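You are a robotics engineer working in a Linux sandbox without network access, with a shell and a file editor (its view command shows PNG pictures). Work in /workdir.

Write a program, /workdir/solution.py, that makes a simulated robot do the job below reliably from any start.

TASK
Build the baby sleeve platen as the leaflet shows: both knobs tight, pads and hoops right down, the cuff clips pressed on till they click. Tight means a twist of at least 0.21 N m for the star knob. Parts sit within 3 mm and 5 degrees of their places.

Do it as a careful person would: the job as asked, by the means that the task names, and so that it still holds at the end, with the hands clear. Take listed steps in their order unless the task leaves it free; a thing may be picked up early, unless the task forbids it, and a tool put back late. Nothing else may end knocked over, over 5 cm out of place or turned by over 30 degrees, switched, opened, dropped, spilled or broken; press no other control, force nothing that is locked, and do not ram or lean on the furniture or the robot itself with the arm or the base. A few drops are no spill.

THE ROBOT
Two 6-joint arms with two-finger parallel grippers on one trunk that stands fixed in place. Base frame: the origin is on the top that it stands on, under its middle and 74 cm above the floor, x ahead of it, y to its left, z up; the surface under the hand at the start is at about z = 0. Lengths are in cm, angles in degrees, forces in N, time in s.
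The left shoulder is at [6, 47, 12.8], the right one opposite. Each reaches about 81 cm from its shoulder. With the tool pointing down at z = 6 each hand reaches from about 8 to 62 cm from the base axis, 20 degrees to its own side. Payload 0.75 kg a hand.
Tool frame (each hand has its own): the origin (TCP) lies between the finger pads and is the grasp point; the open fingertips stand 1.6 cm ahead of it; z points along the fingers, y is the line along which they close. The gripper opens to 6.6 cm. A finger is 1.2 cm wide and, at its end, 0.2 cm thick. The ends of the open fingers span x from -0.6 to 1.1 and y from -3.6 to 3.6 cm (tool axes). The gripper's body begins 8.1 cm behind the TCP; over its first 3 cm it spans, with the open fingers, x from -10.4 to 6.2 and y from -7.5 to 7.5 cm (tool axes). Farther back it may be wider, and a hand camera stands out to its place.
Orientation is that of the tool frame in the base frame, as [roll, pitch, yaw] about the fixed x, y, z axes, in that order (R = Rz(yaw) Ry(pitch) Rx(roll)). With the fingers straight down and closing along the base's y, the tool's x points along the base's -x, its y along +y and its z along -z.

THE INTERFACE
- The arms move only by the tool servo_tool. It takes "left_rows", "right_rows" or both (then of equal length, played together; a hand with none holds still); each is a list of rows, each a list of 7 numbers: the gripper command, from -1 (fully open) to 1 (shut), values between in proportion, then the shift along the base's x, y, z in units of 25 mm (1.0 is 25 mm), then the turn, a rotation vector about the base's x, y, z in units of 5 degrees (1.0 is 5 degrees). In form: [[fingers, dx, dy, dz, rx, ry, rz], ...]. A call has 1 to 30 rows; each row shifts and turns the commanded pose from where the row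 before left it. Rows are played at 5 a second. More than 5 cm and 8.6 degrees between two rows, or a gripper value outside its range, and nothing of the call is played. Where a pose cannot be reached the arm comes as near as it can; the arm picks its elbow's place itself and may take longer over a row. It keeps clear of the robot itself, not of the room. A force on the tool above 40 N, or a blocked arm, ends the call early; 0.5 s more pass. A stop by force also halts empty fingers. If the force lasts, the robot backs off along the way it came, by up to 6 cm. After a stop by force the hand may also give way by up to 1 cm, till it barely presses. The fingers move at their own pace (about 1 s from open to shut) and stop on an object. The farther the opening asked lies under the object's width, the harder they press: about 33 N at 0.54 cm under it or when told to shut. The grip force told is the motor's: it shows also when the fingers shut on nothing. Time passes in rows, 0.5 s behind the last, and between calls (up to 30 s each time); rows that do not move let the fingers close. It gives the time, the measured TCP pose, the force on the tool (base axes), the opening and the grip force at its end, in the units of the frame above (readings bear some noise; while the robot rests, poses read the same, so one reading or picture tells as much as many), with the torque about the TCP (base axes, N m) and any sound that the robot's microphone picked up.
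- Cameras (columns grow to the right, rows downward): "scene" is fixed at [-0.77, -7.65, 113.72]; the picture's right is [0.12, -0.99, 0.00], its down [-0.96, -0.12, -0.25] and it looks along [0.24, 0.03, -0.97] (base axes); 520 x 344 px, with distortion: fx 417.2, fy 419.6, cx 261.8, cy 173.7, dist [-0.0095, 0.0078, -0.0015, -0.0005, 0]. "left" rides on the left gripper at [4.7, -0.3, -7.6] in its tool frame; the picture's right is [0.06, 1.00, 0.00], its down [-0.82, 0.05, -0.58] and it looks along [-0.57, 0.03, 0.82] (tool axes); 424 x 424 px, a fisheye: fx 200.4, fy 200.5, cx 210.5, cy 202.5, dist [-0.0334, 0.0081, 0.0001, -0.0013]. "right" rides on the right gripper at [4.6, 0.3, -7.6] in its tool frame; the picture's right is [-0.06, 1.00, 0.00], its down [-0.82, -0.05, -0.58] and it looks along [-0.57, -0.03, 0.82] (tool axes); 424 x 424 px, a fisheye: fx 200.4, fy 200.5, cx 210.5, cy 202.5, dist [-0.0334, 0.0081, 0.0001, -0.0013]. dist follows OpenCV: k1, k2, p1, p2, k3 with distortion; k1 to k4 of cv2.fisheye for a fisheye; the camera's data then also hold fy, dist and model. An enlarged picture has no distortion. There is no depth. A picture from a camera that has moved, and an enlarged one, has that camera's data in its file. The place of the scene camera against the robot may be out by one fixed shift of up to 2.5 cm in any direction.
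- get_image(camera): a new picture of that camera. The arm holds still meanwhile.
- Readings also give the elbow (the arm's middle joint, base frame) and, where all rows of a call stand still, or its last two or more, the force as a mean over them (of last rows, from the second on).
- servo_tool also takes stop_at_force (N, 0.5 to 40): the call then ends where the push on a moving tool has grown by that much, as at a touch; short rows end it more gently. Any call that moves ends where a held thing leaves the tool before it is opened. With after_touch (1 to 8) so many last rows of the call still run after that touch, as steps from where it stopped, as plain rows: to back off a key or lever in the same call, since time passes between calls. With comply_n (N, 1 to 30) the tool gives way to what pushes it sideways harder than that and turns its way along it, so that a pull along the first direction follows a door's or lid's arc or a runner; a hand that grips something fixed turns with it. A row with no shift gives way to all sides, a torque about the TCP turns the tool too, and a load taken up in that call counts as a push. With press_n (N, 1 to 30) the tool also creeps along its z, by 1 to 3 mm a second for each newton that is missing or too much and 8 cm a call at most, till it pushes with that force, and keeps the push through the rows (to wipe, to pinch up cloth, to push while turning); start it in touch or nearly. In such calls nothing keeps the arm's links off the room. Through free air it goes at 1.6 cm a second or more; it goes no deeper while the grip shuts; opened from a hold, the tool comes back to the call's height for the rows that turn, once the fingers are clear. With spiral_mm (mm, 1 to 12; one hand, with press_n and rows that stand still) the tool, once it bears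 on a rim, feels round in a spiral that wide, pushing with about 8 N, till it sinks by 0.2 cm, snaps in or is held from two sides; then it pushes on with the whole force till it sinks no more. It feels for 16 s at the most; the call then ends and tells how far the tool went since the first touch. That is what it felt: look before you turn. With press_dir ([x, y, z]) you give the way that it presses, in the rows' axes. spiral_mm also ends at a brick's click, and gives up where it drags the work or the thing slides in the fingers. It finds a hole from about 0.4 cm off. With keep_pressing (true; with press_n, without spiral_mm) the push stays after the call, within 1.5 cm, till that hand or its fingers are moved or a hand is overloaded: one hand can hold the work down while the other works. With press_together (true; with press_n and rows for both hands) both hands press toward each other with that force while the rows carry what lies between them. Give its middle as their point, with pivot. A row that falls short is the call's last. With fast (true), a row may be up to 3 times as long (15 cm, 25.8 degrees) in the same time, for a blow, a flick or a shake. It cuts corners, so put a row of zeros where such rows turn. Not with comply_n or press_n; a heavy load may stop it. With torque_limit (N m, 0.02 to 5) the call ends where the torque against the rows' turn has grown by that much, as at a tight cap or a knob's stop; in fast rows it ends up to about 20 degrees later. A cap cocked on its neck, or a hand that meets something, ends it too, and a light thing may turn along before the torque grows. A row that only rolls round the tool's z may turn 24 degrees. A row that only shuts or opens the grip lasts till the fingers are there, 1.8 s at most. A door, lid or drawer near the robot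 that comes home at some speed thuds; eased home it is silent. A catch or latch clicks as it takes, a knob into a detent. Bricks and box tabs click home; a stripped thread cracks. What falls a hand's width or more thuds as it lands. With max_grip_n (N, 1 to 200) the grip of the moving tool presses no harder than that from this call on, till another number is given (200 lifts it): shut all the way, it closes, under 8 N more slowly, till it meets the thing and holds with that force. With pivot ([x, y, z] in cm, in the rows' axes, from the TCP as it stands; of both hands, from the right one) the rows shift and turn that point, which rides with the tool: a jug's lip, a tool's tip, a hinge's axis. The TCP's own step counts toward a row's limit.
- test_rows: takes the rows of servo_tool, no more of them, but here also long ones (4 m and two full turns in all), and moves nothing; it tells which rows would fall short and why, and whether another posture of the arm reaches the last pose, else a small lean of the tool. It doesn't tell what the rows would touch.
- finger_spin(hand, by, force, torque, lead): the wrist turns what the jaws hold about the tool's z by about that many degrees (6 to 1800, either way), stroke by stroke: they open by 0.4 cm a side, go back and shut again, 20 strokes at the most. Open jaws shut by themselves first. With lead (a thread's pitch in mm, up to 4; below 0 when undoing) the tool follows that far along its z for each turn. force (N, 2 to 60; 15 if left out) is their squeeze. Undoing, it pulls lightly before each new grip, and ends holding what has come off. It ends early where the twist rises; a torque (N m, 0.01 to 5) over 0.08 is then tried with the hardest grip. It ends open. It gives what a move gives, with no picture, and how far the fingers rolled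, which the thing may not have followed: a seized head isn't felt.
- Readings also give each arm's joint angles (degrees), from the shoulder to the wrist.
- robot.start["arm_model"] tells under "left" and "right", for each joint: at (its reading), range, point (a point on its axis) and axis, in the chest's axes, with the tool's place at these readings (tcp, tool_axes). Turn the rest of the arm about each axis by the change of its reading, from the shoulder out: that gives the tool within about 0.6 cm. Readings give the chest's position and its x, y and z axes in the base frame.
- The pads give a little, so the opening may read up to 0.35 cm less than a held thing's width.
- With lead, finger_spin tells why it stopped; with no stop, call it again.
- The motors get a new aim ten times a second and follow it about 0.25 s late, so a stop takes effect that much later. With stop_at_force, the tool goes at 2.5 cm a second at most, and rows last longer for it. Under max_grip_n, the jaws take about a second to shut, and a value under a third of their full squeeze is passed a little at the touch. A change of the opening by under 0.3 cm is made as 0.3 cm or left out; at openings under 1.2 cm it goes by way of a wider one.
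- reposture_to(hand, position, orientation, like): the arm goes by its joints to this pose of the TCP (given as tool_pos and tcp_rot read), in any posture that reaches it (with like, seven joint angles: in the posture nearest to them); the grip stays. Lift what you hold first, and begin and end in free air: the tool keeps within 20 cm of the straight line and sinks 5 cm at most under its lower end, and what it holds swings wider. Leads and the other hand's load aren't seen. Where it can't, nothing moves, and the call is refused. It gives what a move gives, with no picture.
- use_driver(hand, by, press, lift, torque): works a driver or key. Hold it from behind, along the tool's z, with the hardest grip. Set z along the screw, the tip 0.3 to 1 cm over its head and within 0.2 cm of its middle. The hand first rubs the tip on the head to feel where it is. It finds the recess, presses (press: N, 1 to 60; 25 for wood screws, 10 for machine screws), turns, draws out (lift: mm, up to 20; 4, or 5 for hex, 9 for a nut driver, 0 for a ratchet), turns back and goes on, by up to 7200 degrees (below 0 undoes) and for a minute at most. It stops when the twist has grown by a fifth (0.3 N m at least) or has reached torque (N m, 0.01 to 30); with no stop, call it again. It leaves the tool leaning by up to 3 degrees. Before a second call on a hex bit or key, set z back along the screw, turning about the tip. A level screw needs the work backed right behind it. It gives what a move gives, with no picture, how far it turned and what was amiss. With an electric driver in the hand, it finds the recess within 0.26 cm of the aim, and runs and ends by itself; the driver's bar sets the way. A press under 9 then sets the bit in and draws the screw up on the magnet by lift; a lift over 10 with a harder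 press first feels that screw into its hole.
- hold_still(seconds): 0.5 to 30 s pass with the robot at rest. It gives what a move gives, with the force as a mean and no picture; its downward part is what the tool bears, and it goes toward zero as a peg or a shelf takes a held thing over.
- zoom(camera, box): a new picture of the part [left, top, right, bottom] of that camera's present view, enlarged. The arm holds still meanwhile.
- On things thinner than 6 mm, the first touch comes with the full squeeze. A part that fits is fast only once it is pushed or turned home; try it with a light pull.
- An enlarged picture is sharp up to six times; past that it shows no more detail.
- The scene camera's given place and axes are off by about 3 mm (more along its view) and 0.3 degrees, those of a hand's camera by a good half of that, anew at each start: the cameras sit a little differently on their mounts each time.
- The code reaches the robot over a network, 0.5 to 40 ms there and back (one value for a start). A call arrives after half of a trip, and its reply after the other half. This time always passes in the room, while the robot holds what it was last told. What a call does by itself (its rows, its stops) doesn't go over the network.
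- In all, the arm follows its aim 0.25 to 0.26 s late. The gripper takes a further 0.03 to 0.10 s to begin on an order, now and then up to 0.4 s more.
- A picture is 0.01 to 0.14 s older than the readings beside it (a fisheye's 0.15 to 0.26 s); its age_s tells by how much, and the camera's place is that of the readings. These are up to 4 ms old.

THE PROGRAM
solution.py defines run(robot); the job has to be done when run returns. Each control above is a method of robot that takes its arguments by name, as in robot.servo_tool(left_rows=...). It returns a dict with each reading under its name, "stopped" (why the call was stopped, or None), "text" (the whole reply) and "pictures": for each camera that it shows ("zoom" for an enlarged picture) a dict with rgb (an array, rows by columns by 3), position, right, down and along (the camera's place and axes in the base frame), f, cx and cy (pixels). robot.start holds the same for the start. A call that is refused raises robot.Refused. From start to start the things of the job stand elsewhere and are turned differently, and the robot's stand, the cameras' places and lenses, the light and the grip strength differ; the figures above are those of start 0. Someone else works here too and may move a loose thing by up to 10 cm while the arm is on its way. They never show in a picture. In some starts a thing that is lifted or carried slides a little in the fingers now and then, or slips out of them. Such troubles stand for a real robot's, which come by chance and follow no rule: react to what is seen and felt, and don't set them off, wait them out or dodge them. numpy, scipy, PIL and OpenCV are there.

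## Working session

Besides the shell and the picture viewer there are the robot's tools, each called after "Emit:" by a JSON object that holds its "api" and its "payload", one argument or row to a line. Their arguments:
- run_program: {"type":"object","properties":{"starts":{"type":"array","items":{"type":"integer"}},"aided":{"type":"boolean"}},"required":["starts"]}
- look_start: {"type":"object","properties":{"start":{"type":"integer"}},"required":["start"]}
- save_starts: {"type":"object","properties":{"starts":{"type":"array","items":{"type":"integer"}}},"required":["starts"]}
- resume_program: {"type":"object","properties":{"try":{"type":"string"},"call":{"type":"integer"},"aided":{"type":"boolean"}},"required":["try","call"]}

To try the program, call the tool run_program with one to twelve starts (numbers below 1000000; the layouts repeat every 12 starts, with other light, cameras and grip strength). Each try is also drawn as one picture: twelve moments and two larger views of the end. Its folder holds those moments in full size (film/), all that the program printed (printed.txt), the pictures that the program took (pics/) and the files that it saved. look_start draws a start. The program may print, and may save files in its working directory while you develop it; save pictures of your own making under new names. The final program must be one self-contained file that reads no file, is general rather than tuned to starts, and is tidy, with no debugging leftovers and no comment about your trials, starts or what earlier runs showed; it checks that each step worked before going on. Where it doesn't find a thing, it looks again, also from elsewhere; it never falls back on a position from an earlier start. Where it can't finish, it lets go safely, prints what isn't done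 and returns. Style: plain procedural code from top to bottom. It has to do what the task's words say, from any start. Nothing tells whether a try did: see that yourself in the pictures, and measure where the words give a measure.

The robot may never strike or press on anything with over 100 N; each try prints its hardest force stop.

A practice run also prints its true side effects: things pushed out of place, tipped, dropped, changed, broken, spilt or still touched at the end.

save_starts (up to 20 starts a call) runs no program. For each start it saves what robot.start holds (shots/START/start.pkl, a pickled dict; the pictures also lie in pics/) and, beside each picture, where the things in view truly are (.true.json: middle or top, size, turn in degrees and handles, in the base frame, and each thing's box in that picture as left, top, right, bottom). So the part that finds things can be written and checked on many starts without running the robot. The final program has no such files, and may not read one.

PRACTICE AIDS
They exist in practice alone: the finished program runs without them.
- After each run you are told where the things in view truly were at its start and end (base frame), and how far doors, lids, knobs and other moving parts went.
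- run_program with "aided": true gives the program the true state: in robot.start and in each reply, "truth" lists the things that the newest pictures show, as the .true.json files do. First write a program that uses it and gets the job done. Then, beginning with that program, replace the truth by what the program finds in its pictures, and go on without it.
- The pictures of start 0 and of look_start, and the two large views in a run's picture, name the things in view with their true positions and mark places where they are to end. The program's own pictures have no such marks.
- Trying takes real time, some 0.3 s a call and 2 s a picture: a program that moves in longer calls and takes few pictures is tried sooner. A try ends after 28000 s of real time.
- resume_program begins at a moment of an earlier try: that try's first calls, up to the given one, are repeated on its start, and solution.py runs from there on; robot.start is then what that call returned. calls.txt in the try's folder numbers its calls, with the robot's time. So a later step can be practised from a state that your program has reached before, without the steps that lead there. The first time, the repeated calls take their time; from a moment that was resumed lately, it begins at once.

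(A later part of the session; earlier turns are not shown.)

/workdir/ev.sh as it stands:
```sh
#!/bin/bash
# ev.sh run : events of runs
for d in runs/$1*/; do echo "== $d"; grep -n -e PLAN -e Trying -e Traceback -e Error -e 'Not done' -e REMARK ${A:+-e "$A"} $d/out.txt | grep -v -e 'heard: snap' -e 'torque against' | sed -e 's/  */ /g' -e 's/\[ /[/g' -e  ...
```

Emit:
{"api": "run_program", "payload": {
  "starts": [27,32,34,47,33],
  "aided": true
}}

```text
start 27: the program ran to its end; ended at 2356 s after 1557 calls; force stops 0; side effects: none; picture: runs/045_start27/film.png
truly, at the start (base frame, cm): platen base middle [23.4, 2.1, 3.2], turned -7.0 degrees; bed riser middle [31.5, 22.1, 1.5], turned -91.0 degrees; sleeve bed middle [17.5, 29.7, 0.8], turned -103.0 degrees; bed pad middle [41.4, 2.3, 0.5], turned -67.0 degrees; small hoop middle [40.2, 28.1, 0.7], turned -99.0 degrees; bed riser middle [27.5, -27.9, 1.5], turned -82.0 degrees; sleeve bed middle [7.8, -22.2, 0.8], turned 109.0 degrees; bed pad middle [51.6, -11.4, 0.5], turned 92.0 degrees; small hoop middle [43.3, -26.3, 0.7], turned -12.0 degrees; bridge bar middle [49.1, 5.1, 0.5], turned 173.0 degrees; cuff clip middle [29.0, 40.4, 0.8], turned 53.0 degrees; star knob middle [33.4, 47.1, 1.2], turned -167.0 degrees; cuff clip middle [21.7, -46.4, 0.8], turned 156.0 degrees; star knob middle [41.4, -37.4, 1.2], turned 0.0 degrees; leaflet middle [65.7, -7.2, 13.3], turned -92.0 degrees
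truly, at the end (base frame, cm): platen base middle [23.3, 2.0, 3.2], turned -8.0 degrees; bed riser middle [24.1, 6.5, 2.5], turned -8.0 degrees; sleeve bed middle [20.5, 6.8, 4.8], turned -7.0 degrees; bed pad middle [16.1, 7.4, 5.7], turned 173.0 degrees; small hoop middle [16.1, 7.4, 5.1], turned 173.0 degrees; bed riser middle [22.9, -2.4, 2.5], turned -8.0 degrees; sleeve bed middle [19.4, -2.0, 4.8], turned -8.0 degrees; bed pad middle [15.0, -1.5, 5.7], turned 172.0 degrees; small hoop middle [15.0, -1.4, 5.1], turned 172.0 degrees; bridge bar middle [31.4, 0.9, 4.9], turned 171.0 degrees; cuff clip middle [28.3, 5.9, 5.8], turned 173.0 degrees; star knob middle [32.0, 5.4, 6.5], turned -100.0 degrees; cuff clip middle [27.2, -3.0, 5.8], turned 173.0 degrees; star knob middle [30.8, -3.6, 6.5], turned -97.0 degrees
next None []

start 32: the program ran to its end; ended at 2353 s after 1578 calls; force stops 0; side effects: none; picture: runs/045_start32/film.png
truly, at the start (base frame, cm): platen base middle [25.5, 3.8, 3.2], turned -87.0 degrees; bed riser middle [48.1, 22.3, 1.5], turned -82.0 degrees; sleeve bed middle [8.2, 28.6, 0.8], turned -130.0 degrees; bed pad middle [28.3, 26.4, 0.5], turned -98.0 degrees; small hoop middle [38.7, 33.1, 0.7], turned -94.0 degrees; bed riser middle [27.5, -20.5, 1.5], turned -63.0 degrees; sleeve bed middle [11.6, -23.9, 0.8], turned 116.0 degrees; bed pad middle [38.0, -1.8, 0.5], turned -90.0 degrees; small hoop middle [55.4, -24.6, 0.7], turned -54.0 degrees; bridge bar middle [44.8, 3.9, 0.5], turned 20.0 degrees; cuff clip middle [27.7, 39.8, 0.8], turned -53.0 degrees; star knob middle [57.6, 35.9, 1.2], turned 55.0 degrees; cuff clip middle [35.4, -41.3, 0.8], turned -43.0 degrees; star knob middle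 [27.3, -42.1, 1.2], turned 5.0 degrees; leaflet middle [63.2, 7.0, 13.3], turned -87.0 degrees
truly, at the end (base frame, cm): platen base middle [25.3, 3.7, 3.2], turned -89.0 degrees; bed riser middle [20.9, 3.3, 2.5], turned -89.0 degrees; sleeve bed middle [20.7, 7.0, 4.8], turned -89.0 degrees; bed pad middle [29.4, 11.6, 5.7], turned 92.0 degrees; small hoop middle [20.6, 11.4, 5.1], turned -89.0 degrees; bed riser middle [29.9, 3.7, 2.5], turned -89.0 degrees; sleeve bed middle [29.6, 7.2, 4.8], turned -88.0 degrees; bed pad middle [20.6, 11.4, 5.7], turned -89.0 degrees; small hoop middle [29.5, 11.6, 5.1], turned -88.0 degrees; bridge bar middle [25.4, -4.5, 4.9], turned -89.0 degrees; cuff clip middle [20.9, -0.9, 5.8], turned 91.0 degrees; star knob middle [21.0, -4.6, 6.6], turned 126.0 degrees; cuff clip middle [29.9, -0.7, 5.8], turned -88.0 degrees; star knob middle [30.0, -4.4, 6.6], turned 38.0 degrees
next None []

start 34: the program ran to its end; ended at 2578 s after 1923 calls; force stops 2, the hardest at 48 N; side effects: none; picture: runs/045_start34/film.png
truly, at the start (base frame, cm): platen base middle [26.2, -1.1, 3.2], turned -94.0 degrees; bed riser middle [9.2, 18.9, 1.5], turned 87.0 degrees; sleeve bed middle [23.6, 29.4, 0.8], turned -92.0 degrees; bed pad middle [45.5, 9.4, 0.5], turned 120.0 degrees; small hoop middle [51.0, 30.9, 0.7], turned 107.0 degrees; bed riser middle [18.8, -25.1, 1.5], turned -71.0 degrees; sleeve bed middle [3.7, -22.8, 0.8], turned 75.0 degrees; bed pad middle [38.0, -11.8, 0.5], turned -90.0 degrees; small hoop middle [45.6, -35.1, 0.7], turned -122.0 degrees; bridge bar middle [43.0, -17.3, 0.5], turned -5.0 degrees; cuff clip middle [35.0, 36.8, 0.8], turned 172.0 degrees; star knob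 middle [37.2, 27.2, 1.2], turned -173.0 degrees; cuff clip middle [39.1, -52.4, 0.8], turned -38.0 degrees; star knob middle [22.4, -42.1, 1.2], turned 179.0 degrees; leaflet middle [64.9, -5.1, 13.3], turned -89.0 degrees
truly, at the end (base frame, cm): platen base middle [26.2, -1.1, 3.2], turned -94.0 degrees; bed riser middle [21.7, -1.0, 2.5], turned -94.0 degrees; sleeve bed middle [31.0, 1.8, 4.8], turned -94.0 degrees; bed pad middle [22.4, 7.0, 5.7], turned -94.0 degrees; small hoop middle [22.3, 6.9, 5.1], turned 86.0 degrees; bed riser middle [30.6, -1.7, 2.5], turned -94.0 degrees; sleeve bed middle [22.1, 2.5, 4.8], turned -94.0 degrees; bed pad middle [31.3, 6.2, 5.7], turned -95.0 degrees; small hoop middle [31.3, 6.2, 5.1], turned -94.0 degrees; bridge bar middle [25.7, -9.3, 4.9], turned -94.0 degrees; cuff clip middle [21.5, -5.3, 5.8], turned 86.0 degrees; star knob middle [30.1, -9.7, 6.5], turned 35.0 degrees; cuff clip middle [30.4, -6.0, 5.8], turned -94.0 degrees; star knob middle [21.2, -9.1, 6.5], turned -110.0 degrees
next None [('bar', 2)]

start 47: the program ran to its end; ended at 2580 s after 1654 calls; force stops 0; side effects: none; picture: runs/045_start47/film.png
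truly, at the start (base frame, cm): platen base middle [17.3, 3.1, 3.2], turned 108.0 degrees; bed riser middle [29.7, 29.1, 1.5], turned -84.0 degrees; sleeve bed middle [20.4, 31.9, 0.8], turned -99.0 degrees; bed pad middle [32.0, 2.2, 0.5], turned -86.0 degrees; small hoop middle [42.5, 29.8, 0.7], turned -145.0 degrees; bed riser middle [45.4, -15.2, 1.5], turned -76.0 degrees; sleeve bed middle [50.3, -41.1, 0.8], turned -97.0 degrees; bed pad middle [38.0, -6.8, 0.5], turned -90.0 degrees; small hoop middle [31.0, -24.7, 0.7], turned -88.0 degrees; bridge bar middle [46.7, 4.8, 0.5], turned -141.0 degrees; cuff clip middle [42.8, 46.8, 0.8], turned -92.0 degrees; star knob middle [31.5, 42.9, 1.2], turned 140.0 degrees; cuff clip middle [14.1, -36.0, 0.8], turned 34.0 degrees; star knob middle [37.5, -49.8, 1.2], turned 32.0 degrees; orange block middle [31.5, 94.5, 9.1], turned -86.0 degrees; folded teal shirt middle [36.2, 94.7, 6.5], turned -90.0 degrees
truly, at the end (base frame, cm): platen base middle [24.2, 5.3, 3.2], turned 98.0 degrees; sleeve bed middle [20.1, 1.4, 4.8], turned 98.0 degrees; bed pad middle [29.6, -1.8, 5.7], turned 98.0 degrees; small hoop middle [29.6, -1.8, 5.1], turned 98.0 degrees; sleeve bed middle [29.0, 2.6, 4.8], turned 98.0 degrees; bed pad middle [20.7, -2.9, 5.7], turned 98.0 degrees; small hoop middle [20.7, -2.9, 5.1], turned -82.0 degrees; bridge bar middle [23.0, 13.4, 4.9], turned 98.0 degrees; cuff clip middle [27.9, 10.4, 5.8], turned 98.0 degrees; star knob middle [18.6, 12.8, 6.5], turned 155.0 degrees; cuff clip middle [14.1, -36.0, 0.8], turned 34.0 degrees; star knob middle [27.5, 14.1, 6.5], turned 77.0 degrees
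next clip [('clip', 0)]

start 33: the program ran to its end; ended at 2658 s after 1784 calls; force stops 0; side effects: none; picture: runs/045_start33/film.png
truly, at the start (base frame, cm): platen base middle [24.5, -0.1, 3.2], turned -87.0 degrees; bed riser middle [9.3, 5.1, 1.5], turned -92.0 degrees; sleeve bed middle [8.3, 29.1, 0.8], turned 19.0 degrees; bed pad middle [37.2, 9.2, 0.5], turned -85.0 degrees; small hoop middle [44.4, 19.4, 0.7], turned 92.0 degrees; bed riser middle [25.5, -28.8, 1.5], turned -78.0 degrees; sleeve bed middle [6.7, -21.9, 0.8], turned -107.0 degrees; bed pad middle [45.2, -12.1, 0.5], turned 6.0 degrees; small hoop middle [39.9, -28.2, 0.7], turned -112.0 degrees; bridge bar middle [45.1, -5.5, 0.5], turned 78.0 degrees; cuff clip middle [34.7, 23.7, 0.8], turned 42.0 degrees; star knob middle [25.3, 35.6, 1.2], turned 129.0 degrees; cuff clip middle [26.9, -46.7, 0.8], turned -32.0 degrees; star knob middle [46.0, -50.2, 1.2], turned -47.0 degrees; leaflet middle [65.5, -1.7, 13.3], turned -93.0 degrees
truly, at the end (base frame, cm): platen base middle [24.5, -0.1, 3.2], turned -87.0 degrees; bed riser middle [19.9, -0.7, 2.5], turned -87.0 degrees; sleeve bed middle [19.7, 3.0, 4.8], turned -86.0 degrees; bed pad middle [19.3, 7.5, 5.7], turned -86.0 degrees; small hoop middle [19.4, 7.4, 5.1], turned 94.0 degrees; bed riser middle [29.0, 0.0, 2.5], turned -87.0 degrees; sleeve bed middle [28.7, 3.4, 4.8], turned -86.0 degrees; bed pad middle [28.4, 7.8, 5.7], turned 94.0 degrees; small hoop middle [28.4, 7.8, 5.1], turned -86.0 degrees; bridge bar middle [24.8, -8.4, 4.9], turned 94.0 degrees; cuff clip middle [20.2, -4.8, 5.8], turned 94.0 degrees; star knob middle [20.5, -8.6, 6.6], turned 59.0 degrees; cuff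 clip middle [29.2, -4.4, 5.8], turned -86.0 degrees; star knob middle [29.4, -8.1, 6.6], turned -14.0 degrees
next None []
```

```bash
cd /workdir; W=110 ./ev.sh 045
```

```text
== runs/045_start27/
113:pad R rake [47.9 -13.3 0. ] 7.0 t 91.1; 133:Trying again: the pad is not where it was; 
139:riser R 7 t108.5; 250:riser L 0 t217.6; 362:bed L 1 t371.4; 389: REMARK L [-66. -18. 134. 8. 72. -144.] [0.1 10.7 8.1 1.7 -18.6 -3.8] stopped in row 7 (left hand): the he; 
390:Trying again: stopped in row 7 (L hand): the held thing left the tool; the commanded pose is now the measu; 
401:bed L 9 t404.6; 503:bed R 10 >[27. -39. 0.] 17.0 t 512.3; 550:bed R 9 t551.5; 649:bar L 9 t645.8; 778:knob L 0 t845.1; 813: REMARK L [-36. 12. 94. -2. 72. 139.] [37. -24.4 33.3 -0.7 -9.8 13.4] stopped in row 8 (left hand): the he; 
814:Trying again: stopped in row 8 (L hand): the held thing left the tool; the commanded pose is now the measu; 
825:knob R 0 t883.5; 929: REMARK R [60. 34. 69. 2. 79. 129.] [0.7 -2.1 5.4 -1.1 -5.8 -215. ] stopped in row 14 (right hand): the to; 
961:knob L 3 >[24. 48. 0.] 15.5 t 1221.7; 1009:knob L 15 t1280.2; 1117: REMARK L [-58. 29. 77. -2. 72. 155.] [0.8 0. 1.7 -1.3 -1.3 -281.1] stopped in row 28 (left hand): the to; 
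1149:pad R 2 t1605.5; 1240:pad L 1 t1692.9; 1334:hoop L 9 t1777.5; 1424:hoop R 9 t1902.8; 1515:clip L 11 >[27. 36. 0.] 14.2 t 2028.6; 1566:clip L 0 t2078.9; 1658:clip R 17 >[26.4 -47. 0.8] 24.2 t 2158.5; 1705:clip R 11 >[27. -48. 0.] 13.9 t 2199.4; 1731:Trying again: the clip is not where it was; 
1742:clip R 23 >[27. -48. 0.] 13.9 t 2225.8; 1789:clip R 0 t2266.1; 
== runs/045_start32/
114:pad L 7 >[27. 48. 0.] 12.9 t 94.0; 159:bed R rake [16.6 -22.6 0. ] 3.6 t 132.8; 202:riser R 7 t183.1; 314:riser L 16 t330.0; 427:bed R 0 >[27. -27. 0.] 15.2 t 457.1; 474:bed R 9 t501.7; 574:bed L 30 >[15. 27. 0.] 16.2 t 590.4; 593: REMARK L [-70. -23. 157. -18. 39. -103.] [-0.3 -3.5 -1.4 1.2 4.3 -1.8] left : row 3 (row 3: the arm would; 
594: REMARK L [-70. -23. 157. -18. 39. -103.] [0.2 0.5 0.3 0.1 -0. -0.1] left : row 1 (row 1: the arm would me; 
608:Trying again: the hand can't get to the bed; 
613:bed L 36 >[15. 27. 0.] 16.8 t 617.7; 657:bed L 0 t655.0; 757:bar L 7 t784.9; 860:knob R 20 t935.0; 966: REMARK R [61. 34. 70. -2. 81. 88.] [0.4 -2.4 5.9 -1.1 -6.3 -211.8] stopped in row 15 (right hand): the to; 
974: REMARK R [62. 30. 76. -4. 74. -56.] [-0.2 0.9 0.5 0.6 0.1 -18.8] stopped in row 5 (right hand): the torqu; 
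1006:knob L 15 t1286.8; 1111: REMARK L [-74. 44. 52. 0. 86. -12.] [-0.7 -1.9 5.7 1.8 -5. -135.8] stopped in row 28 (left hand): the to; 
1119: REMARK L [-75. 40. 58. 2. 81. -141.] [-0.2 1.4 -0. 0.2 0.4 -8.8] stopped in row 3 (left hand): the torqu; 
1151:pad L 0 t1641.5; 1242:pad L 9 t1722.7; 1332:hoop L 7 t1816.4; 1422:hoop R 4 t1900.3; 1514:clip R 11 >[27. -48. 0.] 14.5 t 2000.7; 1539:Trying again: the clip is not where it was; 
1550:clip R 23 >[27. -48. 0.] 14.5 t 2037.9; 1598:clip R 0 t2083.6; 1692:clip L 23 >[27. 36. 0.] 16.8 t 2173.3; 1743:clip L 0 t2219.8; 
== runs/045_start33/
113:riser L rake [12.6 4.5 0. ] 10.8 t 91.8; 159:bed R rake [12.5 -23.7 0. ] 10.0 t 129.0; 203:bed R 16 >[42. -45. 0.] 17.6 t 172.7; 252:riser R 7 t216.6; 364:riser L 18 t350.7; 518:bed R 7 t523.0; 649:bed L 3 >[33. 42. 0.] 18.6 t 715.0; 669:Trying again: the bed is not where it was; 
680:bed L 9 t746.5; 808:bar R 7 t910.7; 907:knob R 20 t1004.4; 1011: REMARK R [60. 24. 84. 2. 73. 75.] [-0.4 -1.1 3.5 -1.1 -4. -204.6] stopped in row 13 (right hand): the to; 
1043:knob L 6 >[39. -3. 0.] 16.2 t 1279.0; 1100:knob R 0 t1324.6; 1207: REMARK R [70. 16. 97. 2. 67. 102.] [-0.4 -1.1 3.1 -1.5 -2.9 -231.5] stopped in row 18 (right hand): the ; 
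1238:pad L 7 t1600.7; 1386:pad R 8 t1787.8; 1437: REMARK R [65. 43. 54. 8. 69. -33.] [-0.1 0.4 0.1 0.1 0.3 0.1] stopped in row 23 (right hand): the held t; 
1440:Trying again: the pad slipped out of the fingers; 
1543:pad L 7 t1924.5; 1638:hoop L 7 t1998.1; 1729:hoop R 2 t2112.0; 1823:clip R 23 >[27. -48. 0.] 14.0 t 2201.9; 1869:clip R 0 t2244.1; 2043:clip L 23 >[27. 36. 0.] 17.6 t 2535.5; 2093:clip L 0 t2577.5; 
== runs/045_start34/
113:bed L 0 >[24. 36. 0.] 13.2 t 91.6; 133:Trying again: the bed is not where it was; 
144:bed L 7 >[24. 36. 0.] 13.2 t 116.6; 191:riser L rake [17. 20.5 0. ] 8.8 t 154.1; 211: REMARK L [-70. 6. 131. -31. 59. -50.] [0.3 0.5 0.3 0.6 -0.3 0.3] stopped in row 1 (left hand): the force ; 
212:Trying again: stopped in row 1 (L hand): the force on the tool passed its limit at 41 N ; 
216:riser L rake [20.7 17.5 -0.7] 9.7 t 173.1; 235: REMARK L [-69. 4. 132. -30. 60. -50.] [0.1 0.5 0.1 0.5 0. -0.1] stopped in row 1 (left hand): the force o; 
236:Trying again: stopped in row 1 (L hand): the force on the tool passed its limit at 48 N ; 
240:riser L rake [18.9 17. -0.7] 10.3 t 188.2; 270:Trying again: the hand can't get to the riser; 
274:riser L rake [19.2 17.2 -0.4] 15.4 t 206.7; 304:Trying again: the riser is not where it was; 
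315:bed R rake [10.3 -23.2 0. ] 16.5 t 230.0; 357:bed R rake [11.4 -22.2 0. ] 18.9 t 270.2; 397:bed R rake [11.9 -22.7 0. ] 19.7 t 306.6; 436:bed R rake [14.7 -23. 0. ] 16.6 t 343.5; 478:riser R 7 t381.7; 590:riser L 1 t529.2; 629: REMARK L [-68. 58. 17. 8. 120. -146.] [-5.6 -79.2 119.5 -12.9 -69.9 165.4] left : row 25 (row 25: the arm; 
669:Trying again: out of reach; 
687:riser L 0 t620.2; 802:bed L 7 t734.1; 904:bed R 10 >[30. -36. 0.] 22.3 t 823.1; 953:bed R 7 t867.7; 1051:bar R 0 t958.0; 1147:bar R ('fasten', 5) [0. 0. 0.] 1.8 t 1058.2; 1212:knob R 10 t1094.0; 1315: REMARK R [68. 16. 97. 0. 69. 156.] [0.7 -0.6 2.3 -1.6 -2.1 -274.6] stopped in row 27 (right hand): the t; 
1347:knob L 8 >[48. -12. 0.] 19.7 t 1404.5; 1403:knob R 0 t1450.4; 1515: REMARK R [58. 22. 89. -2. 70. -79.] [-0.4 0.8 0.6 0.9 0. -43.2] stopped in row 10 (right hand): the torq; 
1523: REMARK R [57. 22. 88. -0. 72. -145.] [-0. 0.9 0.4 0.1 0.2 -2.1] stopped in row 3 (right hand): the torqu; 
1555:pad L 0 t1791.9; 1647:pad R 2 t1874.9; 1740:pad L 7 t1953.5; 1836:hoop L 7 t2071.7; 1926:hoop R 2 t2155.3; 2017:clip R 23 >[27. -48. 0.] 14.6 t 2244.8; 2063:clip R 0 t2289.7; 2157:clip L 29 >[26.4 35. 0.8] 27.8 t 2379.4; 2206:clip L 23 >[27. 36. 0.] 16.8 t 2431.5; 2253:clip L 0 t2464.2; 
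== runs/045_start47/
114:riser L 0 >[33. 39. 0.] 13.5 t 93.1; 127:Trying again: the riser is not where it was; 
132:riser L 7 >[33. 36. 0.] 13.6 t 121.4; 184:pad R 0 >[27. -45. 0.] 14.7 t 171.6; 231:pad R 14 >[21. -36. 0.] 15.0 t 229.1; 276:base L rake [27.3 7.9 0. ] 10.4 t 283.8; 315: REMARK L [-52. 28. 86. 1. 67. -59.] [-1.7 -0.5 1.5 0.5 -0.7 -1.7] stopped in row 4 (left hand): the held ; 
316:Trying again: the base won't slide; 
327:riser L 7 t347.1; 442:riser R 14 t464.2; 521:Trying again: out of reach; 
543:riser L 9 t574.8; 659:bed L 7 t728.1; 816:bed R 0 t934.4; 917:bar L 1 t1075.1; 1013:knob L 0 t1211.4; 1123: REMARK L [-68. 8. 110. -1. 64. -105.] [-0.4 0.7 0.5 0.8 0.1 -19.3] stopped in row 5 (left hand): the tor; 
1154:knob R 85 >[39. 12. 0.] 19.9 t 1495.3; 1208:knob L 0 t1543.1; 1320: REMARK L [-55. 14. 101. -1. 68. -21.] [-0.8 0.1 1.4 1.6 -1.3 -103.1] stopped in row 22 (left hand): the ; 
1352:pad R 7 t1858.3; 1444:pad R 9 t1938.4; 1535:hoop L 0 t2061.4; 1628:hoop R 2 t2157.6; 1719:clip L 11 >[27. 36. 0.] 14.4 t 2239.3; 1751:Trying again: the hand can't get to the clip; 
1756:clip L 23 >[27. 36. 0.] 14.4 t 2269.3; 1806:clip L 0 t2314.6; 1923:clip R 21 >[42. 0. 0.] 20.7 t 2487.7; 1934: REMARK R [43. -1. 133. 6. 93. 8.] [-0.1 -0.5 0.1 -0.2 1.1 -0. ] right : row 2 (row 2: the arm would meet; 
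1935: REMARK R [43. -1. 133. 6. 93. 8.] [0.2 0.6 0.3 0. 0. 0. ] right : row 1 (row 1: the arm would meet the r; 
1937:Trying again: the R arm won't go where it is sent; 
1942:clip R 23 >[42. 0. 0.] 21.0 t 2507.4; 1952: REMARK R [45. -7. 135. 7. 89. 10.] [0. -1.8 -0.3 0. 1.8 -0. ] right : row 2 (row 2: the arm would meet t; 
1953: REMARK R [45. -7. 135. 7. 89. 10.] [0.2 0.5 0.3 -0. 0. -0. ] right : row 1 (row 1: the arm would meet th; 
1955:Trying again: the R arm won't go where it is sent; 
1960:clip R 21 >[42. 0. 0.] 22.6 t 2521.8; 1970: REMARK R [44. -1. 133. 7. 93. 9.] [-0.3 -0.2 -0.1 0. 1. 0.2] right : row 2 (row 2: the arm would meet th; 
1971: REMARK R [44. -1. 133. 7. 93. 9.] [0. 0.6 0.3 0. 0. 0. ] right : row 1 (row 1: the arm would meet the ro; 
1973:Trying again: the R arm won't go where it is sent; 
1978:clip R 23 >[42. 0. 0.] 23.0 t 2536.1; 1988: REMARK R [44. -7. 135. 6. 89. 10.] [0.3 -0.8 -0.4 0. 1.2 0. ] right : row 2 (row 2: the arm would meet t; 
1989: REMARK R [44. -7. 135. 6. 89. 10.] [-0. 0.3 0.3 -0. 0.1 -0. ] right : row 1 (row 1: the arm would meet t; 
1991:Trying again: the R arm won't go where it is sent; 
1996:clip R 21 >[42. 0. 0.] 26.5 t 2550.4; 2006: REMARK R [44. -1. 133. 7. 93. 9.] [-0.2 -0. 0. -0. 0.9 0. ] right : row 2 (row 2: the arm would meet the; 
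2007: REMARK R [44. -1. 133. 7. 93. 9.] [0.1 0.6 0.3 -0. 0. -0. ] right : row 1 (row 1: the arm would meet the; 
2009:Trying again: the R arm won't go where it is sent; 
2014:clip R 23 >[42. 0. 0.] 26.8 t 2564.1; 2024: REMARK R [45. -7. 135. 7. 89. 10.] [0.1 -1.3 -0.3 0. 1.2 -0. ] right : row 2 (row 2: the arm would meet ; 
2025: REMARK R [45. -7. 135. 7. 89. 10.] [-0. 0.5 0.3 -0. 0. -0. ] right : row 1 (row 1: the arm would meet th; 
2027:Trying again: the R arm won't go where it is sent; 
2031:Not done: 1 of the clips, not built in or not seen to be home; 
```

```bash
cd /workdir && sed -n 1915,1942p runs/045_start47/out.txt | cut -c1-330; echo; sed -n 191,215p runs/045_start34/out.txt | cut -c1-330; echo; sed -n 615,672p runs/045_start34/out.txt | cut -c1-260
```

```text
  support 1 [-0.02  0.01  0.   -0.02 -0.01 -0.03] 0.96 114 [0.01 0.01 0.03 0.23 0.21 0.11]
  measure clip [ 0.04 -0.01 -0.02 -0.14 -0.37 -0.05] 0.89 155 [0.89]
    [rec 523 t=2488 cpu=227]
  state [[0.04, -0.01, -0.03], [0.03, -0.01, -0.02]] [-0.1 -0.4 -0. ]
   TRUE cuff clip [27.9, 10.4, 5.8] 98.0 0 [4.4, 7.2]
   TRUE cuff clip [14.1, -36.0, 0.8] 34.0 90 [0.0, 1.6]
  MARK 51 clip call 1586
  plan clip [50.]
PLAN clip right 21 False [42.  0.  0.] 20.7 t 2487.7
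  travel left [  0. -20. 100.   0. 100.   0.] ways 1 room 3.9 2.5
  travel right [ 44.  -2. 132.   7.  93.   9.] ways 1 room 1.5 1.2
  orient platen [0. 0. 0. 0. 0. 0.] 0.0 0 sd [0.7 0.7 0.7 2.  2.  2. ] [np.float64(0.2), np.float64(-0.2)]
    [rec 524 t=2501 cpu=231]
  orient loose [ 0.14 -0.12  0.07  0.05 -0.39 -0.44] 0.65 42 sd [0.05 0.05 0.15 1.83 1.74 0.74] []
    [rec 525 t=2501 cpu=231]
    surprise 1.8
  measure clip [ 0.02  0.03 -0.03 -0.03  0.09  0.26] 0.75 97 [0.75]
    [rec 526 t=2501 cpu=231]
  cover 0.9
   REMARK right [ 43.  -1. 133.   6.  93.   8.] [-0.1 -0.5  0.1 -0.2  1.1 -0. ] right hand out of reach, approached as far as the arm can: row 2 (row 2: the arm would meet the robot's body; short by 1.5 cm and 0.0 degrees)
   REMARK right [ 43.  -1. 133.   6.  93.   8.] [0.2 0.6 0.3 0.  0.  0. ] right hand out of reach, approached as far as the arm can: row 1 (row 1: the arm would meet the robot's body; short by 0.7 cm and 0.0 degrees)
   REMARK right [ 43.  -1. 133.   6.  93.   8.] [-0.1 -0.  -0.   0.   0.  -0.1] right hand out of reach, approached as far as the arm can: row 1 (row 1: the arm would meet the robot's body; short by 0.7 cm and 0.0 degrees)
Trying again: the right arm won't go where it is sent
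   TRUE cuff clip [27.9, 10.4, 5.8] 98.0 0 [4.4, 7.2]
   TRUE cuff clip [14.1, -36.0, 0.8] 34.0 90 [0.0, 1.6]
  MARK 52 clip call 1595
  plan clip [50.]
PLAN clip right 23 False [42.  0.  0.] 21.0 t 2507.4

PLAN riser left rake None [17.  20.5  0. ] 8.8 t 154.1
  travel left [-71.  -1. 119. -28.  76. -60.] ways 1 room 3.7 2.5
  orient platen [-0.08 -0.2   0.01 -0.07 -0.06  0.32] 0.52 50 sd [0.42 0.21 0.57 1.58 1.82 0.62] []
    [rec 37 t=162 cpu=56]
    surprise 1.5
  orient loose [ 0.05  0.16 -0.03 -0.63  0.03 -0.27] 0.94 175 sd [0.02 0.04 0.08 0.55 0.28 0.12] []
    [rec 38 t=162 cpu=56]
    surprise 2.0
  measure riser [ 0.    0.06 -0.02  0.18  0.03  0.08] 0.79 158 [0.79, 0.69, 0.72, 0.64, 0.67]
    [rec 39 t=162 cpu=56]
  holes [ 0.25 -0.13]
    steered [-0.07 -0.02  0.08] [0.  0.2 0.1]
  orient platen [-0.01  0.18 -0.04  0.14  0.12  0.11] 0.37 21 sd [0.51 0.29 0.52 1.64 1.84 1.4 ] []
    [rec 40 t=166 cpu=56]
  orient loose [-0.38 -0.07  0.83 -0.36  3.87 -0.15] 0.98 86 sd [0.03 0.07 0.13 1.09 0.99 0.34] []
    [rec 41 t=166 cpu=56]
    surprise 55.5
  measure riser [ 0.56  2.52 -1.03  0.2  -1.89  0.01] 0.92 129 [0.86, 0.91, 0.86, 0.92, 0.84]
    [rec 42 t=166 cpu=56]
  holes [ 0.   -0.09]
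   REMARK left [-70.   6. 131. -31.  59. -50.] [ 0.3  0.5  0.3  0.6 -0.3  0.3] stopped in row 1 (left hand): the force on the tool passed its limit at 41 N (the readings are from after the stop); the commanded pose is now the measured one
Trying again: stopped in row 1 (left hand): the force on the tool passed its limit at 41 N (the readings are from after the stop); the commanded pose is now the measured one
   TRUE bed riser [9.2, 18.9, 1.5] 87.0 0 [0.0, 3.0]
   TRUE bed riser [18.8, -25.1, 1.5] -71.0 0 [0.0, 3.0]
  MARK 4 riser call 135

    surprise 1.7
  orient loose [-0.11  0.04 -0.01 -0.12  0.19  0.05] 0.98 215 sd [0.01 0.01 0.01 0.14 0.15 0.05] []
    [rec 147 t=546 cpu=100]
    surprise 1.1
  measure riser [-0.   -0.03 -0.01  0.07  0.08  0.03] 0.98 239 [0.98, 0.85, 0.73, 0.9, 0.71]
    [rec 148 t=546 cpu=100]
  holes [ 0.5  -0.25]
  closed in [-0.    0.02 -0.1   0.12 -0.   -0.08]
  width 2.77 28.1
  load riser [ 0.03  0.02 -0.03  0.53 -0.22 -0.06] 0.99 276 
    [rec 149 t=551 cpu=100]
  MARK 15 riser held call 486
  view (array([6.2, 2.6]), np.float64(0.07))
  travel left [ -68.   52.   28.    8.  113. -154.] ways 1 room 3.7 2.5
   REMARK left [ -68.   58.   17.    8.  120. -146.] [ -5.6 -79.2 119.5 -12.9 -69.9 165.4] left hand out of reach, approached as far as the arm can: row 25 (row 25: the arm is stretched; short by 0.6 cm and 6.0 degrees)
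  orient platen [ 0.22  0.03 -0.05 -0.01 -0.22  0.51] 0.85 223 sd [0.01 0.02 0.02 0.19 0.18 0.09] []
    [rec 150 t=558 cpu=100]
    surprise 2.3
  orient loose [ 0.01 -0.    0.02 -0.15 -0.34  0.01] 0.9 76 sd [0.15 0.06 0.33 0.52 0.72 0.27] []
    [rec 151 t=558 cpu=101]
    surprise 0.4
  load riser [ 0.02  0.02 -0.03  0.16 -0.33  0.1 ] 0.94 291 
    [rec 152 t=558 cpu=101]
    [rec 153 t=558 cpu=101]
  support 2 [ 0.01 -0.    0.03  0.18  0.25  0.12] 0.87 549 [0.   0.01 0.01 0.09 0.06 0.03]
    [rec 154 t=558 cpu=101]
  support 1 [ 0.   -0.    0.01 -0.01  0.04  0.01] 0.91 466 [0.   0.01 0.01 0.09 0.06 0.04]
    steered [ 0.13 -0.03 -0.13] [-0.3  0.   0.3]
  load riser [ 0.02  0.02 -0.03  0.42 -0.3   0.02] 0.92 299 
    [rec 155 t=562 cpu=101]
    [rec 156 t=562 cpu=101]
  support 1 [ 0.01 -0.03  0.01 -0.05  0.01 -0.  ] 0.9 60 [0.02 0.01 0.03 0.12 0.13 0.1 ]
    steered [-0.02  0.    0.06] [0.  0.1 0.1]
    entered [-0.09 -0.08 -0.72] [0.3, -3.1, -1.8]
    lower [-0.03  0.14 -0.33  0.73  0.21 -0.03] [2.2, -4.5, -2.3] None
  load riser [-0.15  0.01  0.03 -0.22  8.04  0.16] 0.98 317 SLIPPED
    [rec 157 t=593 cpu=101]
    [rec 158 t=593 cpu=101]
  support 1 [ 0.02 -0.01 -0.03 -0.05  0.01  0.01] 0.85 51 [0.03 0.01 0.03 0.11 0.16 0.09]
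  state [[-0.05, -0.1, 5.0], [0.01, -0.11, 4.17]] [-0.9 -7.6  0. ]
  view (array([6.4, 5.6]), np.float64(0.08))
  travel left [ -68.   50.   34.   12.  117. -153.] ways 1 room 2.9 2.5
  orient platen [ 0.1   0.02 -0.02 -0.06 -0.29  0.27] 0.94 189 sd [0.01 0.02 0.02 0.16 0.23 0.12] []
    [rec 159 t=597 cpu=101]
    surprise 0.7
  orient loose [ 0.02 -0.08  0.01 -0.24 -0.14  0.12] 0.99 98 sd [0.41 0.12 0.47 0.73 0.55 0.63] []
    [rec 160 t=597 cpu=101]
    surprise 0.5
  load riser [-0.    0.   -0.01  0.01  0.01 -0.04] 0.95 365 
    [rec 161 t=597 cpu=102]
    [rec 162 t=597 cpu=102]
  support 2 [-0.01  0.01  0.    0.17 -0.15  0.14] 0.96 428 [0.01 0.01 0.01 0.07 0.1  0.06]
    [rec 163 t=597 cpu=102]
  support 1 [ 0.   -0.    0.01 -0.02  0.02  0.06] 0.96 340 [0.01 0.01 0.01 0.07 0.1  0.07]
Trying again: out of reach
   TRUE bed riser [28.2, 4.3, 11.1] -94.0 0 [9.6, 12.7]
   TRUE bed riser [30.7, -1.7, 2.5] -94.0 0 [1.0, 4.0]
  MARK 16 riser call 519
```

```bash
cd /workdir && cat src/10_shapes.py; cat dev/p21.py
```

```text
# ---------------------------------------------------------------- shapes
# An edge point is a row: place, tangent, the normals of its two faces, and its sort.
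# OUTLINE points count only where the part ends against what lies behind it, FACE
# points whenever their first face is seen.  POST and DETAIL are the same two without
# a telling colour.

OUTLINE, FACE, POST, DETAIL = range(4)
UP, DOWN = (0, 0, 1), (0, 0, -1)


def line(a, b, face, other, sort, step=0.3):
    a, b = np.array(a, float), np.array(b, float)
    n = max(1, round(size(b - a) / step))
    along = (np.arange(n)[:, None] + 0.5) / n
    return np.hstack([a + (b - a) * along, np.tile([*unit(b - a), *face, *other, sort], (n, 1))])


def loop(corners, z, sort, face=UP, step=0.3, bevel=0.0):
    """Level edges through the corners, with the material on their left; bevel leans their first face outward."""
    edges = []
    for a, b in zip(corners, np.roll(corners, -1, 0)):
        side = unit(np.array([b[1] - a[1], a[0] - b[0], 0]))
        edges.append(line((*a, z), (*b, z), unit(face + bevel * side), side, sort, step))
    return np.vstack(edges)


def oblong(x0, x1, half, radius=0.0, radius_low=None):
    """Corners of a rounded rectangle, anticlockwise."""
    low = radius if radius_low is None else radius_low
    corners = []
    for k, (x, y, r) in enumerate([(x1, half, radius), (x0, half, low), (x0, -half, low), (x1, -half, radius)]):
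        middle = np.array([x - r * (1 if k in (0, 3) else -1), y - r * np.sign(y)])
        for a in np.radians(90 * k + np.linspace(0, 90, 5 if r else 1)):
            corners.append(middle + r * np.array([np.cos(a), np.sin(a)]))
    return np.array(corners)


def ring(x, y, radius, n=14):
    a = np.arange(n) * 2 * np.pi / n
    return np.c_[x + radius * np.cos(a), y + radius * np.sin(a)]


def circle(x, y, z, radius, sort=DETAIL, face=UP, n=14):
    return loop(ring(x, y, radius / np.cos(np.pi / n), n), z, sort, face, step=9)


def uprights(corners, z0, z1, sort=OUTLINE, step=0.3):
    sides = np.roll(corners, -1, 0) - corners
    normals = unit(np.c_[sides[:, 1], -sides[:, 0], np.zeros(len(sides))])
    return np.vstack([line((*c, z0), (*c, z1), n, m, sort, step)
                      for c, n, m in zip(corners, normals, np.roll(normals, 1, 0))])


def prism(corners, z0, z1):
    return np.vstack([loop(corners, z1, OUTLINE), loop(corners, z0, OUTLINE, DOWN), uprights(corners, z0, z1)])


def block(x0, x1, y0, y1, z0, z1):
    """A convex solid as rows (normal, offset): inside is normal . p <= offset."""
    return np.c_[np.vstack([np.eye(3), -np.eye(3)]), [x1, y1, z1, -x0, -y0, -z0]]


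def placed(solids, T, margin=0.0):
    normals = solids[..., :3] @ T[:3, :3].T
    return np.concatenate([normals, (solids[..., 3] + normals @ T[:3, 3] + margin)[..., None]], -1)


def distances(points, solids):
    """For each point, about how far it is from the nearest solid; negative inside one."""
    planes = np.reshape(solids, (-1, 4)).astype(np.float32)
    flat = np.reshape(points, (-1, 3)).astype(np.float32)
    beyond = (planes[:, :3] @ flat.T - planes[:, 3:]).reshape(-1, 6, len(flat))
    return beyond.max(1).min(0, initial=99).reshape(np.shape(points)[:-1])


def lattice(box, step):
    """Points that fill a box, its corners among them."""
    axes = [np.linspace(a, b, int(np.ceil((b - a) / step)) + 1) for a, b in np.reshape(box, (3, 2))]
    return np.array(list(itertools.product(*axes)))


def shape(colour, edges, boxes, rests=(), symmetry=1, solids=None):
    """A kind of part: its edges, the boxes that fill it, and the poses in which it can lie."""
    return dict(colour=colour, edges=np.vstack(edges), boxes=np.array(boxes, float), symmetry=symmetry,
                solids=np.array(solids or [block(*box) for box in boxes]), rests=[pose(), *rests],
                hull=np.vstack([lattice(box, 2.7) for box in boxes]))


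def star(radius):
    a = np.arange(40) * np.pi / 20
    return (radius + 0.1 * np.cos(5 * a))[:, None] * np.c_[np.cos(a), np.sin(a)]


def finger_corner(side, across, outer, back, opening):
    """A point on one of a finger's four long edges, so far back from its tip (tool frame)."""
    x = 0.855 + 0.236 * back if across > 0 else -0.132 - 0.254 * back
    y = 0.176 + 0.305 * back if outer > 0 else 0.044 * back
    return np.array([x, side * (opening / 2 + y), TIP - back])


def finger_edges(side):
    """Outline edges of the end of an open finger."""
    def at(across, outer, back):
        return finger_corner(side, across, outer, back, OPEN)
    flank = {1: unit(np.array([1, 0, 0.236])), -1: unit(np.array([-1, 0, 0.254]))}
    face = {1: unit(np.array([0, side, 0.305])), -1: unit(np.array([0, -side, -0.044]))}
    return np.vstack([*[line(at(a, b, 0), at(a, b, 3), flank[a], face[b], OUTLINE, 0.2) for a in flank for b in face],
                      line(at(1, -1, 0), at(-1, -1, 0), face[-1], UP, OUTLINE, 0.13)])


def finger_solid(side, opening):
    planes = []
    for normal, corner in (((1, 0, 0.236), (1, 1)), ((-1, 0, 0.254), (-1, 1)), ((0, side, 0.305), (1, 1)),
                           ((0, -side, -0.044), (1, -1)), (UP, (1, 1))):
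        normal = unit(np.array(normal, float))
        planes.append([*normal, normal @ finger_corner(side, *corner, 0, opening)])
    return np.array(planes + [[*DOWN, 7.5]])


TIP, OPEN = 1.6, 6.6                                          # fingertips ahead of the TCP; widest opening
SHEET = (0, -0.94, 0.34)                                      # the way the leaflet faces
PLATE, RISER, BAR = 1.0, 3.0, 1.0                             # heights of parts
BED, FLOOR, RIM = 0.4, 1.2, 1.6                               # of a bed's flange, and its pocket's floor and rim
STUD_X, PIN_X, ROW_Y, STUD_TOP, PIN_TOP = 8.25, 1.95, 4.5, 6.42, 5.03
BED_HOLE, POCKET_X, PEG_X = 11.6, -4.4, 7.9                   # along a bed
ROWS = (ROW_Y, -ROW_Y)
PINS = [(x, y, top) for x, top in ((STUD_X, STUD_TOP), (PIN_X, PIN_TOP)) for y in ROWS]
BED_OUTLINE = np.vstack([[[13.1, -2.6], [13.1, 2.6], [4.31, 2.6]], oblong(-13.1, 4.3, 3.2, 0.52, 1.53), [[4.31, -2.6]]])

ON_SIDE = pose(0, 1.5, 1.4, roll=90)                          # a riser that has fallen over
TIPPING = pose(0, -1.4, roll=36) @ pose(0, 1.4)               # one that stands on an edge, and will fall upright
STEM = np.array([placed(block(-0.72, 0.72, -0.3, 0.3, 0, 1.0), pose(yaw=yaw)) for yaw in (0, 45, 90, 135)])     # a knob's, of brass

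SHAPES = {
    'base': shape('blue', [loop(oblong(-10.75, 10.75, 7.5, 1.18), PLATE, FACE),
                           *[circle(x, y, top, 0.19) for x, y, top in PINS],
                           *[circle(PIN_X, y, PIN_TOP - 0.16, 0.3) for y in ROWS],
                           *[uprights(ring(x, y, 0.31, 16), 2.0, top - 0.2, POST) for x, y, top in PINS]],
                  [(-10.75, 10.75, -7.5, 7.5, 0, PLATE),
                   *[(x - 0.2, x + 0.2, y - 0.2, y + 0.2, PLATE, top - 0.2) for x, y, top in PINS]]),
    'bed': shape('metal', [loop(BED_OUTLINE, BED, FACE), circle(BED_HOLE, 0, BED, 0.37), circle(5.3, 0, BED, 0.37),
                           circle(PEG_X, 1.8, RIM, 0.14), circle(PEG_X, -1.8, RIM, 0.14),
                           loop(oblong(-11.87, 3.07, 1.95, 0.91), RIM, DETAIL, step=0.5),
                           loop(oblong(-11.56, 2.77, 1.665, 0.64)[::-1], RIM, DETAIL, step=0.5)],
                 [(-13.1, 4.3, -3.2, 3.2, 0, BED), (4.3, 13.1, -2.6, 2.6, 0, BED), (-11.7, 2.9, -1.9, 1.9, BED, RIM),
                  (7.75, 8.05, 1.65, 1.95, BED, RIM), (7.75, 8.05, -1.95, -1.65, BED, RIM)]),
    'hoop': shape('metal', [loop(oblong(-8.4, 8.4, 2.9, 1.9), 1.3, FACE),
                            loop(oblong(-7.62, 7.62, 2.115, 1.06)[::-1], 1.15, FACE)],
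                  [(-7, 7, 2.2, 2.9, 0, 1.3), (-7, 7, -2.9, -2.2, 0, 1.3),
                   (7.7, 8.4, -1.7, 1.7, 0, 1.3), (-8.4, -7.7, -1.7, 1.7, 0, 1.3)], symmetry=2),
    'riser': shape('black', [prism(oblong(-9.5, 9.5, 1.4), 0, RISER), circle(8.0, 0, RISER, 0.37),
                             circle(1.7, 0, RISER, 0.37)], [(-9.5, 9.5, -1.4, 1.4, 0, RISER)], rests=[ON_SIDE]),
    'bar': shape('green', [loop(oblong(-6.2, 6.2, 1.19), BAR, FACE), *[circle(x, 0, BAR, 0.38) for x in ROWS]],
                 [(-6.2, 6.2, -1.2, 1.2, 0, BAR)], symmetry=2),
    'pad': shape('red', [loop(oblong(-7, 7, 1.49, 0.56), 0.9, FACE)], [(-7, 7, -1.5, 1.5, 0, 0.9)], symmetry=2),
    'knob': shape('red', [loop(star(1.225), 2.3, DETAIL), loop(star(1.395), 2.08, OUTLINE, bevel=0.8),
                          loop(star(1.395), 1.03, OUTLINE, DOWN), uprights(star(1.395), 1.03, 2.08, step=0.4),
                          circle(0, 0, 0, 0.75, POST, DOWN), circle(0, 0, 0, 0.33, face=DOWN)],
                  [(-1, 1, -1, 1, 1.0, 2.25), (-0.55, 0.55, -0.55, 0.55, 0, 1.0)],
                  rests=[*[pose(1.4, 0, 1.25, pitch=-81.5) @ pose(yaw=spin) for spin in (0, 24, 48)], pose(z=2.3, roll=180)], symmetry=5,
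                  solids=[placed(block(-1.2, 1.2, -0.5, 0.5, 1.05, 2.15), pose(yaw=yaw)) for yaw in (0, 45, 90, 135)]),
    'clip': shape('yellow', [prism(oblong(-0.8, 0.8, 2.6), 0, 1.6), prism(oblong(-0.38, 0.38, 1.23), 1.6, 2.78),
                             circle(0, 1.8, 0, 0.27, face=DOWN), circle(0, -1.8, 0, 0.27, face=DOWN)],
                  [(-0.8, 0.8, -2.6, 2.6, 0, 1.6), (-0.38, 0.38, -1.23, 1.23, 1.5, 2.78)],
                  rests=[pose(-1.2, 0, 0.8, pitch=90)], symmetry=2),
    'leaflet': shape('metal', [line((-21, 0, 0), (21, 0, 0), SHEET, (0, -0.34, -0.94), FACE, 1.0),
                               *[line((x, 0, 0), (x, 9.65, 26.5), SHEET, (x / 21, 0, 0), FACE, 1.0) for x in (21, -21)]],
                     [(-21, 21, 0, 3, -0.2, -0.1)],
                     solids=[np.vstack([block(-21, 21, 0, 20, 0, 26.5)[[0, 1, 2, 3, 5]], [*SHEET, 0]])]),
    'platen': shape('any', [circle(0, 0, 0, 1)], [(-16.4, 10.75, -7.7, 7.7, 1, 5.5)]),
    'fingers': shape('black', [finger_edges(1), finger_edges(-1)], [(0, 0.1, 0, 0.1, -40, -39)]),
}


def corners(kind):
    """The eight corners of each of a part's boxes."""
    return np.array([list(itertools.product(box[:2], box[2:4], box[4:])) for box in SHAPES[kind]['boxes']])


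exec(open('/workdir/dev/sim.py').read().split("if __name__")[0])
import re
r=R();r.start=pickle.load(open('/workdir/shots/2/start.pkl','rb'));set_up(r)
D=pickle.load(open('/workdir/runs/038_start2/probe.pkl','rb'))
B=gripper_balls(6.6);X=[];Y=[];Q=[]
for h,q,t in D['out']:
    T=forward(h,q);P=apply(T,B[:,:3])
    if np.hypot(*P[:,:2].T).min()<9: continue
    s=arms[h]['shoulder']
    if 'body' in t and 'row 23' not in t and ', 23' not in t and '23 (' not in t: continue
    X.append(pose(yaw=-q[0])@pose(*-s[:2])@T);Y.append('body' in t);Q.append(q)
X=np.array(X);Y=np.array(Y);print(len(Y),Y.sum())
from scipy.optimize import differential_evolution
def room(p,X,pts):
    P=np.einsum('nij,pj->npi',X[:,:3,:3],pts[:,:3])+X[:,None,:3,3]
    rr=np.hypot(P[...,0],P[...,1])
    d=np.minimum(np.hypot(rr,np.maximum(P[...,2]-p[1],0))-p[0], np.hypot(rr,np.maximum(P[...,2]-p[3],0))-p[2])
    return (d-pts[:,3]).min(1)
def loss(p,pts=B):
    m=room(p,X,pts);return np.sum(np.log1p(np.exp(np.clip(np.where(Y,m,-m)*4,-30,30)))*np.where(Y,2,1))
o=differential_evolution(loss,[(5,14),(-3,15),(3,12),(5,30)],seed=0,maxiter=40,popsize=8,tol=.01);m=room(o.x,X,B)
print(o.x,o.fun,((m>0)&Y).sum(),((m<0)&~Y).sum(),np.sort(m[Y])[-8:],np.sort(m[~Y])[:8])
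for q in ([45,-2,133,6,93,8],[45,8,133,7,87,9],[45,-6,135,6,88,10],[45,2,136,6,83,9]):
    print(room(o.x,(pose(yaw=-q[0])@pose(-6,47)@forward('right',np.array(q,float)))[None],B))
```

```bash
cd /workdir && python3 dev/v.py 045_start34 s1.0 c3 37:0 41:0 42:0 && python3 -c "
from PIL import Image;print(Image.open('m.png').size)"; cat dev/v.py | head -40
```

```text
(1272, 424)
# usage: v.py run rec[:pic] ...   -> m.png
import sys,glob,pickle
exec(''.join(open(f).read() for f in sorted(glob.glob('/workdir/src/[0-9]*.py')))+open('/workdir/dev/hook.py').read())
def load(run):
    D=pickle.load(open(glob.glob(f'/workdir/runs/{run}*/log.pkl')[0],'rb'))
    gains.update(D['gains']);arms.update(D['arms']);belief.update(D['belief'])
    for e in D['log']:
        for p in e['pics'] or []: p['img']=(p['rgb']*gains[e['hand']]).astype(np.float32)
    return D
def sheet(ims,cols,name='/workdir/m.png'):
    H=max(i.shape[0] for i in ims);W=max(i.shape[1] for i in ims);cols=min(cols,len(ims))
    m=np.zeros((H*((len(ims)+cols-1)//cols),W*cols,3),np.uint8)
    for k,i in enumerate(ims): m[k//cols*H:][:i.shape[0],k%cols*W:k%cols*W+i.shape[1]]=i
    cv2.imwrite(name,m)
if __name__=='__main__':
    D=load(sys.argv[1]);ims=[];sc=1.2;cols=3;raw=False
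    for a in sys.argv[2:]:
        if a[0]=='s': sc=float(a[1:]);continue
        if a[0]=='c': cols=int(a[1:]);continue
        if a=='raw': raw=not raw;continue
        n,*k=a.split(':');e=D['log'][int(n)]
        for j,p in enumerate(e['pics']):
            if k and str(j) not in k[0]: continue
            im=draw_fit(p,[] if raw else e['fits'],e['blockers'],sc);cv2.putText(im,f"{n}:{j} {e['what']}",(4,14),0,.5,(255,255,255));ims.append(im)
    sheet(ims,cols)
```

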